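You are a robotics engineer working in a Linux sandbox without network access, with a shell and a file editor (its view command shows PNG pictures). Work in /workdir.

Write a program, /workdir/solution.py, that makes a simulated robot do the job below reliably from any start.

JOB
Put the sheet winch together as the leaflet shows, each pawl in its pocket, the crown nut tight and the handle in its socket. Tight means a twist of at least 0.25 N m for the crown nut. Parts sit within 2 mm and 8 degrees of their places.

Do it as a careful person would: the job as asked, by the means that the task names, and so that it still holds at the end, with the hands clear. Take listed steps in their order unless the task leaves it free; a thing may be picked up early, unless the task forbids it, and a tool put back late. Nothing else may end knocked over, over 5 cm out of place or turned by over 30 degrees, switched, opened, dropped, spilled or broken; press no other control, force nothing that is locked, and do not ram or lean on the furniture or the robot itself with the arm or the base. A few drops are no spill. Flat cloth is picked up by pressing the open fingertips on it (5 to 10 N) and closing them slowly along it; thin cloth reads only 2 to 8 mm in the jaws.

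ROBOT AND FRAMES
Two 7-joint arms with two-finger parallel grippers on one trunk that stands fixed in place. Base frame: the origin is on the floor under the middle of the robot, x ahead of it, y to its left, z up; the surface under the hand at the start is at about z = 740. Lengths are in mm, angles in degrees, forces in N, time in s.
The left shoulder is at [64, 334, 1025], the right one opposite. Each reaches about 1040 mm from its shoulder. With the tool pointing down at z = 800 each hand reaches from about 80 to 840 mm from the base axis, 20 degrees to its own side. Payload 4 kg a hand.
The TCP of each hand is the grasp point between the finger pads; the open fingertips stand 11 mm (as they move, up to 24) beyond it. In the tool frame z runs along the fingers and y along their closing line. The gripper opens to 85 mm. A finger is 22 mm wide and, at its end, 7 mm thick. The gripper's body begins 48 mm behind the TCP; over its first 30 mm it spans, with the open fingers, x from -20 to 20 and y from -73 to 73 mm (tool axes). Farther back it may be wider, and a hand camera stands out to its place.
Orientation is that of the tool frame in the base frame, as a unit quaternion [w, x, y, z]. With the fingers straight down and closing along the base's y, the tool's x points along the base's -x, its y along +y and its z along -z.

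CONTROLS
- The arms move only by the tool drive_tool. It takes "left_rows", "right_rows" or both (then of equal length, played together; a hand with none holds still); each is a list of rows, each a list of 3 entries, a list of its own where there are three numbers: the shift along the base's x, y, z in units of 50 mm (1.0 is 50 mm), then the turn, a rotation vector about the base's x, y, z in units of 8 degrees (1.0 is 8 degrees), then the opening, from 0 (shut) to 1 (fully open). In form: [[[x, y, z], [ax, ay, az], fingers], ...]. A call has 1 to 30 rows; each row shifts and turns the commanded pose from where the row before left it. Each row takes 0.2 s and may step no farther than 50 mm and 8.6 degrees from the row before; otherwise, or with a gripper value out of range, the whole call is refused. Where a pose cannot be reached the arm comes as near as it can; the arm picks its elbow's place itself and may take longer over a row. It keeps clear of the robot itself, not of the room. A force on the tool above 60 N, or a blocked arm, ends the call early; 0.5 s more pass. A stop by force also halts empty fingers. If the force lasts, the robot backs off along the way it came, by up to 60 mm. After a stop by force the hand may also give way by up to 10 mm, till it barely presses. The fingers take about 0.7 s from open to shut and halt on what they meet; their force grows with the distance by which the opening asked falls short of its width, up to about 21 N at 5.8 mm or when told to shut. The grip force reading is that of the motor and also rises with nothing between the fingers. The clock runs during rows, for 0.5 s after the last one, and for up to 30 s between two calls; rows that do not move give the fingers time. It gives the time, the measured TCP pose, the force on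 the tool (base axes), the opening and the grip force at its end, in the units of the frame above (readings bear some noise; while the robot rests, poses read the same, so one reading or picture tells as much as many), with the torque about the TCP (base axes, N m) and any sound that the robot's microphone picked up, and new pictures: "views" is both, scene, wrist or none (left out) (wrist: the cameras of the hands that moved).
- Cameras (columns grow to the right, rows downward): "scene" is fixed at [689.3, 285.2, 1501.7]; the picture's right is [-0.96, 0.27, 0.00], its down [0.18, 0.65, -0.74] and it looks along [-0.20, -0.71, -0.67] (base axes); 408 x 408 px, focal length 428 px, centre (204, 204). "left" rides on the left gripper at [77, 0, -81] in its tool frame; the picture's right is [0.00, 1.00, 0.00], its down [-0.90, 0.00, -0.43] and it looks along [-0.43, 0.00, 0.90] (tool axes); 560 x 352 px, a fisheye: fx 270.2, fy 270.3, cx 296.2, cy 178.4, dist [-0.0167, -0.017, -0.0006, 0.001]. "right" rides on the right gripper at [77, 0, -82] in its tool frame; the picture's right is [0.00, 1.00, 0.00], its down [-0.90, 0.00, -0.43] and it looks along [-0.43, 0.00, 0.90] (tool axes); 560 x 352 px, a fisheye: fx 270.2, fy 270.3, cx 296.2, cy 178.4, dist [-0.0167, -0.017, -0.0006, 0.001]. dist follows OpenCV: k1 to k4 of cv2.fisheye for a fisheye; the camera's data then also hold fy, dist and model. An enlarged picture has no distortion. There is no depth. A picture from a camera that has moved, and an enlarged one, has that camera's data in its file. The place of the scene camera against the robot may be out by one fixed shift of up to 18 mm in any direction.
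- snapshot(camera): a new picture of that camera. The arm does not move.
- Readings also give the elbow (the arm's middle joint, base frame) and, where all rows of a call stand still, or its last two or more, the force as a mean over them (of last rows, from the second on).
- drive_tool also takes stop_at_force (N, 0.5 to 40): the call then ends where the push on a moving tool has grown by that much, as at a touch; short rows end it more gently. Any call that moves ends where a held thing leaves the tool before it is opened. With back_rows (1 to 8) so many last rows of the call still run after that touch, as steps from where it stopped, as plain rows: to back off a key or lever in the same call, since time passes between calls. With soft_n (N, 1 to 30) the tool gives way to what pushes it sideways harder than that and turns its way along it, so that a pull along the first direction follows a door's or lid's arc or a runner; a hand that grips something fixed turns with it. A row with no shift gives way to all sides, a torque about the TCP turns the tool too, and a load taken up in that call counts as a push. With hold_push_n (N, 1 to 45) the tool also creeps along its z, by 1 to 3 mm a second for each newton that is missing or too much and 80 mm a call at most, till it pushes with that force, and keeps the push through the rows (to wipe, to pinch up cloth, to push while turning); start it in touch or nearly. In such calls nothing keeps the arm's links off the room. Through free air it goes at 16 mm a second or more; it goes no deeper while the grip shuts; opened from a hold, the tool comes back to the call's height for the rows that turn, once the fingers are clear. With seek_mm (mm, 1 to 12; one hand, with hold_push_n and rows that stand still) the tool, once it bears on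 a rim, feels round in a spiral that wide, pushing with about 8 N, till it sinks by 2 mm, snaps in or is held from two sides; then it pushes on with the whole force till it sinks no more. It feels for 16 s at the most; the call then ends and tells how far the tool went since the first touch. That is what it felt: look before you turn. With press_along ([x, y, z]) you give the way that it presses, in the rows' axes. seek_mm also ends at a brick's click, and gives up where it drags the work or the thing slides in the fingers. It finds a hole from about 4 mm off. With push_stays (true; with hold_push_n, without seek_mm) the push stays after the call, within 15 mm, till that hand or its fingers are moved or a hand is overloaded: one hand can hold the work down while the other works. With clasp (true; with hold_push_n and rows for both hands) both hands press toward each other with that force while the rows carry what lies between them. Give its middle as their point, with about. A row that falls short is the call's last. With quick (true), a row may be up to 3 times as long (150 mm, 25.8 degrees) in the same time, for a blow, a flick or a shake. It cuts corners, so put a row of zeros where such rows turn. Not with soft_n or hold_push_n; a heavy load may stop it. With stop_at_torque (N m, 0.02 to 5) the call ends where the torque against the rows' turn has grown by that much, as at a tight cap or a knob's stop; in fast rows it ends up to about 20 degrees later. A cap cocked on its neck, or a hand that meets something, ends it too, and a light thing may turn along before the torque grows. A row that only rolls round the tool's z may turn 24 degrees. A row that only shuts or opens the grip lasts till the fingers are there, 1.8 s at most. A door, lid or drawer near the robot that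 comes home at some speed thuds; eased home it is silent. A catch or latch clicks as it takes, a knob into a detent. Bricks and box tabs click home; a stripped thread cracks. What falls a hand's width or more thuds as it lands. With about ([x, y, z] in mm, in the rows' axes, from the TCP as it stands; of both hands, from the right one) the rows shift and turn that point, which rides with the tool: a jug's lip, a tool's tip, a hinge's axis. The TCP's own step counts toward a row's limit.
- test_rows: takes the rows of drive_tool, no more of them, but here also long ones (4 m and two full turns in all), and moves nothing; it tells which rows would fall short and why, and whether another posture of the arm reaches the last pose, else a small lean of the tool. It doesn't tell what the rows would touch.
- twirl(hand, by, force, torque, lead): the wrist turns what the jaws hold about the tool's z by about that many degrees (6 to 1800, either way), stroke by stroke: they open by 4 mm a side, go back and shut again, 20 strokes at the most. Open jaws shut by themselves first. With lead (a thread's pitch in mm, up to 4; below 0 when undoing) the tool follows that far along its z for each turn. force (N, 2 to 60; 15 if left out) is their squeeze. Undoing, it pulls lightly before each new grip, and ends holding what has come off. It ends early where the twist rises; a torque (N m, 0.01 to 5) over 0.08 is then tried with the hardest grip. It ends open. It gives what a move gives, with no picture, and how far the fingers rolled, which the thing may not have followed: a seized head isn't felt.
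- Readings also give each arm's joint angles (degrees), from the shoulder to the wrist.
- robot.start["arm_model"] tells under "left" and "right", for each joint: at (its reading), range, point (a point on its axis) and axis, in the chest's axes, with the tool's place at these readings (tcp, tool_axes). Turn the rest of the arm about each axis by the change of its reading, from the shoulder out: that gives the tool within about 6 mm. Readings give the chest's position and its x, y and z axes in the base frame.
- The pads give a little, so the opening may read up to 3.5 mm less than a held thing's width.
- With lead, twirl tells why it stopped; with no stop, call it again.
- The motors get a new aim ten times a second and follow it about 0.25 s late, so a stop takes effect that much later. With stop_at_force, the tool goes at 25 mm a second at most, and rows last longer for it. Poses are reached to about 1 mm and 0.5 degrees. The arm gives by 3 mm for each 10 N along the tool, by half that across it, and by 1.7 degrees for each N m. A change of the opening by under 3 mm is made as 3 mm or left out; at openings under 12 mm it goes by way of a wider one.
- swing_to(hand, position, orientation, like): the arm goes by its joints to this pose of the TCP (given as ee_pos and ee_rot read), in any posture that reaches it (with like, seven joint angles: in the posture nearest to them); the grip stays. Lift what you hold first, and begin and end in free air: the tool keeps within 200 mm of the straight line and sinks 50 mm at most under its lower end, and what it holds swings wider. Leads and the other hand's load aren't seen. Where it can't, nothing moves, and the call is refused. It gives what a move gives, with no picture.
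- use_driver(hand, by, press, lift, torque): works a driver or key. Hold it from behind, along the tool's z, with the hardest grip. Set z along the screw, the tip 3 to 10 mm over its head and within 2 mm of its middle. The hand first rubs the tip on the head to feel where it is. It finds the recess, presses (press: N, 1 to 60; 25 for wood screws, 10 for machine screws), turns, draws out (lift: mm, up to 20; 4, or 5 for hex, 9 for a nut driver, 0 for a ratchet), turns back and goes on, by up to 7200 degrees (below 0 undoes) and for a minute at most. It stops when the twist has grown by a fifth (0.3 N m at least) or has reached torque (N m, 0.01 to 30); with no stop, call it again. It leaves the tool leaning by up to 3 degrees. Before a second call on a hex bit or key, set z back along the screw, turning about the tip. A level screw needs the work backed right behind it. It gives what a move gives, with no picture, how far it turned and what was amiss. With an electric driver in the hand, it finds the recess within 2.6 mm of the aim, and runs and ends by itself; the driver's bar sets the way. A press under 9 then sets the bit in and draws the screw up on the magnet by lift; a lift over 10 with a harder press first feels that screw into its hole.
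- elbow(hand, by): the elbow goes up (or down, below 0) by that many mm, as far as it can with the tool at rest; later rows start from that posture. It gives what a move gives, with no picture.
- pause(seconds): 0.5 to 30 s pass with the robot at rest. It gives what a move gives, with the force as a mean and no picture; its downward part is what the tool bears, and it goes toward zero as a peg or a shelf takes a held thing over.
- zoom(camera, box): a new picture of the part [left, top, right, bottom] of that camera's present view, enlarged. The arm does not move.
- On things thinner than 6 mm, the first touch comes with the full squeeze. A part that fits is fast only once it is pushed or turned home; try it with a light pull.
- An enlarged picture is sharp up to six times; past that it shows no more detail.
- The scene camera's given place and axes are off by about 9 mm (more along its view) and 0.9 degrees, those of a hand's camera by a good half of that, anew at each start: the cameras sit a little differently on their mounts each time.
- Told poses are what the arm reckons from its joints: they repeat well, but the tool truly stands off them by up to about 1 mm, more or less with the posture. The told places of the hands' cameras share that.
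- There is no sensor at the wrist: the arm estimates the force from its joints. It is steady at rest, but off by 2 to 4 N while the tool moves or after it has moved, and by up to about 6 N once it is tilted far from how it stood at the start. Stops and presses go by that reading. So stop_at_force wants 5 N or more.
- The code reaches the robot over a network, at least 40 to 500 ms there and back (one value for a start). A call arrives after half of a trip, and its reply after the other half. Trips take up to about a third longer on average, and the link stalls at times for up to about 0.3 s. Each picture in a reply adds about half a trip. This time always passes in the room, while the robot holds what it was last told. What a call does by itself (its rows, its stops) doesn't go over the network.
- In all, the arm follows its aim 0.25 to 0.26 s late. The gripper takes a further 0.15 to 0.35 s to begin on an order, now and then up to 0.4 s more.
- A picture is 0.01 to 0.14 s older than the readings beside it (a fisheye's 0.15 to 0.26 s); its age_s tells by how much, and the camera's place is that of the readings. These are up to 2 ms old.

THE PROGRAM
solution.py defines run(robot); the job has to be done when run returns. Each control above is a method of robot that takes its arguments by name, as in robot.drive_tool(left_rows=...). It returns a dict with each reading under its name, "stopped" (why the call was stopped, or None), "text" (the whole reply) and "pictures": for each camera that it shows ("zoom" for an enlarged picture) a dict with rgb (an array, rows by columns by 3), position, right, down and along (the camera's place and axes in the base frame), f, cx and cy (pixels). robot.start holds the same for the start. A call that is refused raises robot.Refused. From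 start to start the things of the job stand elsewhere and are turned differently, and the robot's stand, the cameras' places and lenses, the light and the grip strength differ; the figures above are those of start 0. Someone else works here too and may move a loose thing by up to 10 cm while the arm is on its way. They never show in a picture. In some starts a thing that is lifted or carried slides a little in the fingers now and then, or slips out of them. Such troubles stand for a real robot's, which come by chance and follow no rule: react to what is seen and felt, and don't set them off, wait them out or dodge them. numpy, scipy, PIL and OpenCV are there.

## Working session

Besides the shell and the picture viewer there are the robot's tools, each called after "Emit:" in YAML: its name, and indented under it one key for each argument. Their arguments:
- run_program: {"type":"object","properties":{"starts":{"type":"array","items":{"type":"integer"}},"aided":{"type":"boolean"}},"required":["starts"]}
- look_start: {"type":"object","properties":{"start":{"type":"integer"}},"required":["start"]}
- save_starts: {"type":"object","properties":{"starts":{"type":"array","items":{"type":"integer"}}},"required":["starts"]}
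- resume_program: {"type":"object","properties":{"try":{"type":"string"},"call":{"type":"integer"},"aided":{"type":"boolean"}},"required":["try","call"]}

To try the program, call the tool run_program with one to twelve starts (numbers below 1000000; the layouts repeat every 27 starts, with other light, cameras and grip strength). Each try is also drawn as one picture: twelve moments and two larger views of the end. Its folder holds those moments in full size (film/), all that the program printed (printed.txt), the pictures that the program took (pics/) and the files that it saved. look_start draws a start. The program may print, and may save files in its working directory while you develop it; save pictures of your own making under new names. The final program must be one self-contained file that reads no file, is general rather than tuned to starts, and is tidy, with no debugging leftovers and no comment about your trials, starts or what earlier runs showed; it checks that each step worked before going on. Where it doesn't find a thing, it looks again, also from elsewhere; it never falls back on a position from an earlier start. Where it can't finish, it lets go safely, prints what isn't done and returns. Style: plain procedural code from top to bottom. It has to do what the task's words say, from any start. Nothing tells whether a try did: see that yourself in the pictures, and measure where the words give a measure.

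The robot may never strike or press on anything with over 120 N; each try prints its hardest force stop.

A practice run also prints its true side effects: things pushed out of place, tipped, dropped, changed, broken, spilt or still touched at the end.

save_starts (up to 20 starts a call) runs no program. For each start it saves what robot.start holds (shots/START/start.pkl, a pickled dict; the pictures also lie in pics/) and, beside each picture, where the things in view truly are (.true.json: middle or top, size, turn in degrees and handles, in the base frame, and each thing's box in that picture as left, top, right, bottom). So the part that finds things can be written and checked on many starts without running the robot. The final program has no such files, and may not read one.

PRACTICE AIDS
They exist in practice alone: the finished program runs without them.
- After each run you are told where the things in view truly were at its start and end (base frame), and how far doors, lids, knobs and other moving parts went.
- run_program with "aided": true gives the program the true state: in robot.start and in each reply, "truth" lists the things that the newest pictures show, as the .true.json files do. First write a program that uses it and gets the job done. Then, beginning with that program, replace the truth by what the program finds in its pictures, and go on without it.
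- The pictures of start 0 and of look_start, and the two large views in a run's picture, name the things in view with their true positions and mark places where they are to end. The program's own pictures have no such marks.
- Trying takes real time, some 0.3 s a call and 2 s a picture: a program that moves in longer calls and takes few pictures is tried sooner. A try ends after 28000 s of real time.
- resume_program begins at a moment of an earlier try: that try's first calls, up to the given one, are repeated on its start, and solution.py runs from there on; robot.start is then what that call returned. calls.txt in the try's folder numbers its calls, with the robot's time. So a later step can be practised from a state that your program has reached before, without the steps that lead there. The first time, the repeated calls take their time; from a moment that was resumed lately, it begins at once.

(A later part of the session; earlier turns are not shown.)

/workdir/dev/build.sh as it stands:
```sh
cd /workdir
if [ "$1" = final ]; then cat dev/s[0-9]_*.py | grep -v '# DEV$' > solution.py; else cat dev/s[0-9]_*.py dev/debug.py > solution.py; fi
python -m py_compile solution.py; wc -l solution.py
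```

```bash
cd /workdir && cat dev/s7_plan.py dev/s2_kinds.py dev/debug.py
```

```text
# ---------------------------------------------------------------- choosing how to hold a thing

APPROACH, RETREAT = 65, 35


def drawn_back(tools, distance):
    return tools @ frame(-distance * Z)


def opening_for(width):
    return min(width + 10, OPEN)


def grasps(kind, grip):
    """The tool poses (in the kind's frame) that take a grip well enough without touching the part elsewhere, and
    what each costs."""
    if grip.grasps is None:
        leans = [*range(-180, 180, 15), -5, 5, -7.5, 7.5, -10, 10, -22, 22, -112, 112]
        side, lean, depth, aside = np.array(list(itertools.product(
            (1, -1), leans, (-2, 0, 1.7, 3, 4.5, 7, 10, 14), (0, -4, 4, -7, 7, -9, 9)))).T
        y = times(side, grip.line)
        z = turn(lean[:, None] * y) @ -unit(grip.contact)
        x = np.cross(y, z)
        tools = frame(grip.point + (depth - finger_reach(grip.width))[:, None] * z + aside[:, None] * x, np.stack([x, y, z], -1))
        stretch = times(np.linspace(-0.5, 0.5, 21), grip.contact)
        inside = np.minimum(11 - abs(x @ stretch.T - aside[:, None]), depth[:, None] - z @ stretch.T)
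        touch = np.clip(inside / 3, 0, 1).mean(1) * size(grip.contact)
        space, skin = hand_space(grip.width + 5, grip.width + 10, APPROACH), surface(kind.shape, 3)
        good = [k for k in np.flatnonzero(touch > min(3.2, 0.5 * size(grip.contact)))
                if gap(space, moved(inverse(tools[k]), skin)).min() > 1.4]
        cost = grip.cost + 14 / np.maximum(touch, 1) + abs(aside) / 25 + x @ grip.point / 100
        grip.grasps = tools[good], cost[good]
    return grip.grasps


def rise_to_clear(job, thing, pose):
    """How far a thing has to rise from a pose to be above all that stands within its outline."""
    hull, points = moved(pose, thing.kind.hull), cloud(located(job, thing))
    sides = ConvexHull(hull[:, :2]).equations
    within = (points[:, :2] @ sides[:, :2].T + sides[:, 2]).max(1) < 3
    return max(points[within, 2].max(initial=0) - hull[:, 2].min(), 8) + 12


def crowding(room):
    return np.where(room > 1.2, 7 / np.maximum(room, 1) ** 2, np.inf)


def stop_options(job, hand, width, holds, back, poses, extras, rises):
    """One end of a carry: the tool at each pose of the thing (rows) with each hold (columns), and the cost so far."""
    tools = poses[:, None] @ holds
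    corners = np.concatenate([solid.reshape(-1, 3) for w in (width, opening_for(width)) for solid in hand_solids(w)])
    corners = np.r_[corners, corners * [1, -1, 1]]
    corners = corners[ConvexHull(corners).vertices].astype(np.float32)
    lowest = (tools[..., 2, :3].astype(np.float32) @ corners.T + np.minimum(corners[:, 2], 0) / 15).min(-1)
    cost = (np.reshape(extras, (-1, 1)) + crowding(tools[..., 2, 3] + lowest - job.table + 1.4)
            + (angle_between(tools[..., :3, 2], -Z) / 55) ** 2)
    alive = np.isfinite(cost)
    raised = frame(times(np.broadcast_to(np.reshape(rises, (-1, 1)), cost.shape)[alive], Z)) @ tools[alive]
    cost[alive] += np.max([strain(hand, stop) for stop in (tools[alive], drawn_back(tools[alive], back), raised)], axis=0)
    space = hand_space(width, opening_for(width), back, back == APPROACH and width < 30)
    return SimpleNamespace(tools=tools, plain=cost, cost=cost.copy(), space=space)


def cheapest(costs, ends, points, bound):
    """The best hold and its row at each end, if it costs less than the bound. The room round the hand is measured
    only for the best so far; the nearest point found there is then held against all the other options."""
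    while True:
        total = costs + sum(end.cost.min(0) for end in ends)
        if total.min(initial=np.inf) >= bound:
            return None
        column = total.argmin()
        rows = [end.cost[:, column].argmin() for end in ends]
        for end, row in zip(ends, rows):
            local = moved(inverse(end.tools[row, column]), points)
            near = np.flatnonzero((abs(local[:, 0]) < 125) & (abs(local[:, 1]) < 100) & (local[:, 2] < 40))
            rooms = np.array([gap([piece], local[near]) for piece in end.space])
            if rooms.min(initial=99) < 10:
                piece, nearest = np.unravel_index(rooms.argmin(), rooms.shape)
                alive = np.isfinite(end.cost) & (total < bound)
                tools = end.tools[alive]
                room = gap([end.space[piece]], np.einsum("ni,nij->nj", points[near[nearest]] - tools[:, :3, 3], tools[:, :3, :3]))
                end.cost[alive] = np.maximum(end.cost[alive], end.plain[alive] + crowding(room))
        cost = costs[column] + sum(end.cost[row, column] for end, row in zip(ends, rows))
        if cost < min(total[column] + 0.25, bound):
            return cost, column, rows


def plan_carry(job, thing, places):
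    """The hand and the grasp (on one of the thing's twin poses) to carry it to one of the places, or None."""
    best, kind, points = None, thing.kind, cloud(located(job, thing))
    twins, rise = thing.pose @ kind.twins, rise_to_clear(job, thing, thing.pose)
    twins = twins[twins[:, 2, 2] > twins[:, 2, 2].max() - 1]
    for grip, hand in itertools.product([grip for grip in kind.grips if grip.exact or not places.exact], job.hands):
        holds, costs = grasps(kind, grip)
        usable = np.flatnonzero(np.isfinite(stop_options(job, hand, grip.width, holds, APPROACH, twins, 0, rise).cost).any(0))
        usable = usable[np.argsort(costs[usable] + job.chance.uniform(0, 4, len(usable)))[:200000 // len(places.poses)]]
        ends = [stop_options(job, hand, grip.width, holds[usable], *end)
                for end in ((APPROACH, twins, 0, rise), (RETREAT, places.poses, places.extras, places.rises))]
        change = 2 * (not hand.calibrated) + size(hand.tool[:3, 3] - job.base.pose[:3, 3]) / 2000
        found = cheapest(costs[usable] + change, ends, points, best.cost if best else np.inf)
        if found:
            cost, column, rows = found
            best = SimpleNamespace(cost=cost, hand=hand, width=grip.width, pose=twins[rows[0]], place=rows[1],
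                                   grasp=holds[usable[column]])
    DEBUG("plan", job, thing, places, best)  # DEV
    return best


def plan_put(job, hand, places, favourite):
    """Which of the places suits the load as it now sits in the fingers."""
    extras = places.extras + 2.0 * (np.arange(len(places.poses)) != favourite)
    end = stop_options(job, hand, hand.grip_width, inverse(hand.hold)[None], RETREAT, places.poses, extras, places.rises)
    found = cheapest(np.zeros(1), [end], cloud(located(job)), np.inf)
    return found[2][0] if found else None


def seat_places(job, thing, seat):
    """A part's seat in all its guises. A ring on the post may also be let go above its seat, to slide down; the handle
    may first go in pointing another way, to be taken again from above."""
    height = seat[2, 3] - job.table
    lifts = np.r_[0, 3, 4.5, np.arange(8, 112 - height, 8)] if len(thing.kind.twins) >= 24 else np.zeros(1)
    twins = thing.kind.twins[thing.kind.twins[:, 2, 2] > 0]
    if thing.kind.name == "handle":
        twins = spun(times(range(0, 360, 45), Z))
    poses = (frame(times(lifts, Z))[:, None] @ seat @ twins).reshape(-1, 4, 4)
    lifts, final = np.repeat(lifts, len(twins)), thing.kind.round | (np.arange(len(poses)) == 0)
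    return SimpleNamespace(poses=poses, final=final, extras=lifts / 18 + 5 * ~final,
                           rises=rise_to_clear(job, thing, seat) - lifts, exact=True)


def free_places(job, thing):
    """Poses on free spots of the bench: better those from which the thing settles upright, and turned like the
    seat that is to be filled."""
    kind, bench = thing.kind, job.base.pose
    ups = (np.r_[kind.rests, distinct(SIDES, kind.twins, 14)] @ kind.twins[:, :3, :3]).transpose(1, 0, 2)
    ups = ups[np.arange(len(ups)), ups[..., 2].round(3).argmax(1)]
    ends = toppled(kind, ups)
    extras = angle_between(ends @ kind.twins[:, :3, :3], Z).min(0) / 5 + (angle_between(ups, ends) / 14) ** 1.5
    kept = np.union1d(range(len(kind.rests)), np.argsort(extras)[:36])
    attitudes = np.concatenate([spun(times(range(0, 360, 30), Z)) @ resting(kind, [up], [0]) for up in ups[kept]])
    extras = (np.repeat(extras[kept], 12) + job.chance.uniform(0, 1, len(attitudes))
              + angle_between((bench @ attitudes)[:, :3, 1], job.seat[:3, 1]) / 60)
    free = np.zeros((241, 101), np.uint8)
    free[14:-14, 2:-8] = 1
    taken = np.round((moved(inverse(bench), cloud(located(job)))[:, :2] + [200, 600]) / 5).astype(int)
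    free[np.clip(taken[:, 1], 0, 240), np.clip(taken[:, 0], 0, 100)] = 0
    distance = 5 * cv2.distanceTransform(free, cv2.DIST_L2, 5)
    spots = grid_of(range(-130, 260, 25), range(-450, 451, 25))
    outline = swept(attitudes, surface(kind.shape, 16))[..., :2]
    room = np.array([pick_pixels(distance, (outline + spot[:2] + [200, 600]) / 5).min(1) for spot in spots])
    far = np.max([size(moved(bench, spots) - hand.shoulder) for hand in job.hands], axis=0)
    cost = np.where(room > 9, 6 * np.exp(-room / 25), 99) + (far / 150 + job.chance.uniform(0, 0.7, len(spots)))[:, None]
    chosen = np.array([(cost + 99 * (side * spots[:, 1:2] < 0)).argmin(0) for side in (1, -1)])
    extras = (extras + np.take_along_axis(cost, chosen, 0)).ravel()
    poses = (bench @ frame(spots[chosen]) @ attitudes).reshape(-1, 4, 4)[extras < 99]
    return SimpleNamespace(poses=poses, extras=extras[extras < 99], rises=np.full(len(poses), 30.0), exact=False)


# ---------------------------------------------------------------- the parts

def sphere(count):
    """Directions spread evenly all round."""
    height, angle = 1 - 2 * np.arange(count) / (count - 1), np.arange(count) * np.pi * (3 - np.sqrt(5))
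    return np.c_[np.sqrt(1 - height ** 2)[:, None] * np.c_[np.cos(angle), np.sin(angle)], height]


SIDES = sphere(400)
SIDE_TREE = cKDTree(SIDES)


def distinct(directions, twins, apart):
    kept = []
    for direction in directions:
        if not kept or angle_between((twins[:, :3, :3] @ direction)[:, None], np.array(kept)).min() > apart:
            kept.append(direction)
    return np.array(kept)


def make_kind(name, shape, grips=(), turns=1, flips=False, lift=0.0, spacing=2):
    """A kind of thing. Its twins are the moves that leave it looking the same, its rests the directions in it that
    can point up when it lies on a level top."""
    twins = spun(times(np.arange(turns) * 360 / turns, Z))
    if flips:
        twins = np.r_[twins, twins @ frame(2 * shape.middle[2] * Z, turn(180 * Y))]
    volumes = np.linalg.det(shape.triangles)
    weight = volumes @ shape.triangles.sum(1) / 4 / volumes.sum()
    hull = ConvexHull(shape.vertices - weight)
    downs, heights = hull.equations[:, :3], -hull.equations[:, 3]
    order = np.argsort(heights + downs[:, 2] / 100)
    steady = ((downs * heights[:, None]) @ downs.T < heights + 1e-4).all(1)
    return SimpleNamespace(name=name, shape=shape, grips=grips, twins=twins, round=turns > 4, lift=lift, weight=weight,
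                           hull=shape.vertices[hull.vertices], rests=distinct(-downs[order[steady[order]]], twins, 25),
                           skin=surface(shape, spacing))


def toppled(kind, ups):
    """What points up in the end, if the kind is let go on a level top with each of these directions up."""
    for _ in range(50):
        near = unit(ups[:, None] + 0.04 * sphere(40))
        ups = near[np.arange(len(ups)), (near @ (kind.hull - kind.weight).T).min(2).argmax(1)]
    return ups


def grip(point, line, width, contact, exact=True, cost=0.0):
    """A place for the pads: the point between them, their closing line, the width there, and the stretch (a vector)
    along which they can touch. Only an exact grip will do for fitting the part."""
    return SimpleNamespace(point=np.array(point, float), line=line, width=float(width), contact=contact, exact=exact,
                           cost=cost, grasps=None)


def make_kinds():
    def across(width, low, high, cost=0.0):
        return grip((low + high) / 2 * Z, Y, width, (high - low) * Z, cost=cost)

    def plain_ring(name, shape, lift=0.0):
        width, _, height = np.ptp(shape.vertices, axis=0)
        return make_kind(name, shape, [across(width, 0, height)], 24, True, lift)

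    pawl_grips = [grip([0, 0.5, 7.5], Y, 23, 15 * Z), grip([0, -5, 7.5], X, 12, 15 * Z, False),
                  grip([0, -1, 7.5], Z, 15, 10 * X, False)]
    pawl_grips += [grip([0, 0.5, 7.5], turn(angle * Z) @ Y, 23.3, 15 * Z, False) for angle in (-11, 11)]
    feeder_grips = [grip(4.5 * Z, turn(angle * Z) @ Y, 46, 9 * Z) for angle in (0, -25, 25, -48, 48)]
    feeder_grips += [grip([-35, 0, 4.5], Y, 18, 9 * Z, cost=1), grip([-12, 0, 4.5], X, 70, 9 * Z, cost=1),
                     grip([-24, 0, 4.5], Z, 9, 18 * Y, False), grip([0, 18, 4.5], Z, 9, 9 * Y, False),
                     grip([0, -17, 4.5], Z, 9, 11 * Y, False)]
    handle_grips = [grip([x, 0, 5.5], line, width, contact, cost=abs(x - 78) / 12) for x in (50, 65, 78, 92, 110)
                    for line, width, contact in ((Y, 28 - x / 25, 11 * Z), (Z, 11, 22 * Y))]
    kinds = [make_kind("base", winch_base(), turns=4),
             make_kind("racks", racks()),
             make_kind("leaflet", leaflet_stand(), spacing=6),
             make_kind("pawl", make_shape(prism(teardrop(6, 12, 2.5), 0, 15, 0.8), spacing=1.5), pawl_grips, flips=True),
             make_kind("spindle", winch_spindle(), [across(20, 75, 97)], 8, lift=8),
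             plain_ring("thrust washer", ring(15.35, 25.5, 4), lift=17),
             plain_ring("roller bearing", roller_bearing()),
             plain_ring("bearing spacer", ring(15.35, 19.5, 10)),
             make_kind("drum", winch_drum(), [across(58, 30, 57)], 24),
             make_kind("wide-bore jaw", jaw(20.95, 26, 16), [across(52, 5, 16), across(76, 0, 5, 2)], 24),
             plain_ring("stripper ring", ring(26.35, 29.8, 10.5)),
             make_kind("crown jaw", jaw(15.35, 25, 14), [across(50, 5, 14), across(76, 0, 5, 2)], 24),
             plain_ring("nylon washer", ring(15.35, 24, 3.8), lift=17),
             make_kind("feeder arm", feeder_arm(), feeder_grips),
             plain_ring("crown nut", crown_nut()),
             make_kind("handle", winch_handle(), handle_grips)]
    return {kind.name: kind for kind in kinds}


def resting(kind, ups, yaws):
    """Poses with each of these directions up, at each yaw: the middle over the origin, the lowest point at z = 0."""
    axes = np.array([turn(yaw * Z) @ turn(turn_between(up, Z)) for up in ups
                     for yaw in yaws[:1 if kind.round and abs(up[2]) > 0.999 else None]])
    place = -axes @ kind.shape.middle
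    place[:, 2] = -(axes[:, 2] @ kind.hull.T).min(1)
    return frame(place, axes)


def middle_of(thing):
    return moved(thing.pose, thing.kind.shape.middle)


def located(job, *left_out):
    return [thing for thing in job.things if thing.pose is not None and not any(thing is other for other in left_out)]


def loose(job, *left_out):
    return [thing for thing in located(job, *left_out) if not thing.fixed]


def lose(thing):
    thing.last, thing.pose = middle_of(thing), None


def cloud(things):
    """Points all over these things."""
    return np.concatenate([moved(thing.pose, thing.kind.skin) for thing in things] + [np.zeros((1, 3))])


def covers_of(job, *left_out):
    return [(thing.kind.shape, thing.pose) for thing in located(job, *left_out)]


import time as _time, pickle as _pickle, builtins as _builtins, traceback as _tb
np.set_printoptions(precision=1, suppress=True, linewidth=250)
_D = SimpleNamespace(log=None, t0=_time.time(), n=0, calls=0, t=0, troubles=0, first=0)
def _say(*a):
    if _D.log is None: _D.log = open('log.txt', 'w')
    _builtins.print('%4d c%d t%d' % (_time.time() - _D.t0, _D.calls, _D.t), *[round(float(x), 2) if isinstance(x, (float, np.floating)) else x for x in a], file=_D.log, flush=True)
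def print(*a):
    _say('PRINT', *a); _builtins.print(*a); _D.troubles += 4 if 'no ' in str(a) else 1
    if _D.troubles > LIMIT: raise KeyboardInterrupt
LIMIT, RESUME = 9, None
def _diff(kind, pose, ref): return moved(pose, kind.shape.middle) - moved(ref, kind.shape.middle), turn_vector(pose[:3, :3] @ ref[:3, :3].T)
def DEBUG(what, *a):
    if what == 'fit': return
    if what in ('found', 'review'): return _say(what, a[0].name, moved(a[1], a[0].shape.middle), 'up', a[1][2, :3], a[2], a[3])
    if what == 'route': return a[2] is None and _say('NO ROUTE', a[0].name, a[0].tool[:3, 3], a[1][:3, 3], a[1][:3, 2])
    if what == 'step':
        _pickle.dump({k: ([(t.kind.name, t.pose, t.last, t.fixed) for t in v] if k == 'things' else v) for k, v in vars(a[0]).items() if k not in ('robot', 'base', 'racks')}, open('job%02d.pkl' % (a[1] + _D.first), 'wb'))
        return _say('STEP', a[1] + _D.first, a[2])
    if what == 'plan':
        job, thing, places, b = a
        if not b: return _say('NO PLAN', thing.kind.name, places.exact)
        p, q = b.pose @ b.grasp, places.poses[b.place] @ b.grasp
        return _say('plan' if places.exact else 'ASIDE', thing.kind.name, b.hand.name, 'cost', b.cost, 'w', b.width, 'lean %d %d' % (angle_between(p[:3, 2], -Z), angle_between(q[:3, 2], -Z)), 'hold', moved(inverse(b.grasp), thing.kind.shape.middle), 'at', p[:3, 3], 'to', places.poses[b.place][:3, 3], places.poses[b.place][2, :3])
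    if what == 'view':
        tag, view, kind, pose, score = a[:5]; _D.n += 1; im = view.rgb[..., ::-1].copy()
        if pose is not None:
            i = showing(view, kind.shape, pose, [])
            for u in project(view, moved(pose, kind.shape.points[i])): cv2.circle(im, tuple(int(x * 16) for x in u), 6, (255, 255, 0), -1, cv2.LINE_AA, 4)
        if len(a) > 6: _pickle.dump(dict(jpg=cv2.imencode('.jpg', view.rgb, [1, 97])[1], pose=view.pose, f=view.f, centre=view.centre, tool=view.covers[0][1], width=[h.width for h in a[6].hands], load=a[7] and a[7].grip_width, kind=kind.name, fit=pose, score=score, ref=a[5], things=[(t.kind.name, t.pose) for t in located(a[6])]), open('p%03d_%s.pkl' % (_D.n, tag), 'wb'))
        cv2.imwrite('v%03d_%s.jpg' % (_D.n, tag), im)
        return _say('v%03d' % _D.n, tag, kind.name, score, *(_diff(kind, pose, a[5]) if len(a) > 5 else [] if pose is None else [pose[:3, 3]]))
    _say(what, *a)
class _Robot:
    def __init__(s, r): s.r = r; s.start = r.start; s.Refused = r.Refused
    def __getattr__(s, name):
        def call(**k):
            try: r = getattr(s.r, name)(**k)
            except s.Refused as e: _say('REFUSED', name, e); raise
            _D.calls += 1; _D.t = r.get('t', _D.t)
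            odd = [l for l in r.get('text', '').split('\n') if any(w in l for w in ('short', 'sound', 'heard', 'thud', 'click', 'crack', 'first touch'))]
            if r.get('stopped') or odd or name in ('swing_to', 'elbow'): _say('call', name, r.get('stopped'), *odd)
            return r
        return call
_run = run
def run(robot):
    global persist
    if RESUME:
        import base64; n, state = RESUME[0], _pickle.loads(base64.b64decode(RESUME[1])); real, skip = persist, [1, 2, 3]; _D.first, _D.calls = n, RESUME[2]
        def persist(job, *a):
            if not skip: return real(job, *a)
            if skip.pop() == 1:
                for t, (_, t.pose, t.last, t.fixed) in zip(job.things, state.pop('things')): pass
                vars(job).update(state); note(job, robot.start); SEATS[:] = SEATS[n:]
            return True
    try: _run(_Robot(robot))
    except KeyboardInterrupt: _builtins.print('gave up (dev limit)')
    except Exception: _say('CRASH', _tb.format_exc()); raise
```

```bash
cd /workdir && sh dev/build.sh; nproc; free -g; cat tmp/an.py tmp/lg.sh tmp/v.py tmp/ed.py
```

```text
1771 solution.py
2
               total        used        free      shared  buff/cache   available
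Mem:               3           0           3           0           0           3
Swap:              0           0           0
"anomalies in logs: an.py 019 [context]"
import sys,glob,re,numpy as np
ctx=int(sys.argv[2]) if len(sys.argv)>2 else 2
for d in sorted(glob.glob('/workdir/runs/'+sys.argv[1]+'*')):
    L=[re.sub(r'\[ ','[',re.sub(' +',' ',l.strip())) for l in open(d+'/log.txt')]; print('==',d.split('/')[-1],'real',L[-1].split()[0])
    L=[l for l in L if not re.search('review|align|elbow None|swing_to None',l)]; show=set()
    for i,l in enumerate(L):
        w=l.split()
        if 'Trying' in l: show|=set(range(i-ctx,i+1))
        if re.search('NO ROUTE|REFUSED|CRASH|Error|Not done',l) or ' call ' in l and not re.search('twirl the twist|changed by as much',l): show.add(i)
        m=re.search(r'(pick|held|seat|slid|post) [a-z -]+ ([\d.]+) \[(.*)\] \[(.*)\]',l)
        if m:
            s=float(m[2]); t=np.array(m[3].split(),float); r=np.array(m[4].split(),float)
            if 0<s<0.33 or np.linalg.norm(t)>3.5 or np.linalg.norm(r[:2])>6: show.add(i)
        m=re.search(r'lowered \[(.*)\]',l)
        if m and float(m[1].split()[2])>2.5: show.add(i)
    for i in sorted(show):
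        w=L[i].split(); print(w[1] if len(w)>1 else '',re.sub('the commanded pose is now the measured one|PRINT Trying again|drive_tool stopped in ','',' '.join(w[3:]))[:125])
# usage: lg.sh RUN_start [pattern to drop]
grep -v -E "${2:-review|found|calibrate| pick |align|lowered|elbow None|swing_to None| grip }" $(ls -d /workdir/runs/$1* | tail -1)/log.txt | sed 's/  */ /g; s/\[ /[/g; s/^ //' | cut -d' ' -f2,4- | cut -c1-135
"python tmp/v.py RUN start:n start:n -> tmp/m.png"
import sys,glob,cv2,numpy as np
ims=[]; S=400 if len(sys.argv)>5 else 500
for a in sys.argv[2:]:
    st,n=a.split(':'); im=cv2.imread(glob.glob(f'/workdir/runs/{sys.argv[1]}_start{st}*/v{int(n):03d}_*')[0]); s=S/max(im.shape[:2]); im=cv2.resize(im,None,fx=s,fy=s,interpolation=cv2.INTER_AREA)
    o=np.zeros((S,S,3),np.uint8); o[:im.shape[0],:im.shape[1]]=im; cv2.putText(o,a,(5,20),0,.7,(0,0,255),2); ims.append(o)
c=min(len(ims),4)
while len(ims)%c: ims.append(0*ims[0])
cv2.imwrite('/workdir/tmp/m.png',np.vstack([np.hstack(ims[i:i+c]) for i in range(0,len(ims),c)]))
def sub(f,a,b):
    import glob; f=glob.glob('/workdir/dev/'+f+'*.py')[0]
    s=open(f).read(); assert s.count(a)==1,(f,a,s.count(a)); open(f,'w').write(s.replace(a,b))
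```

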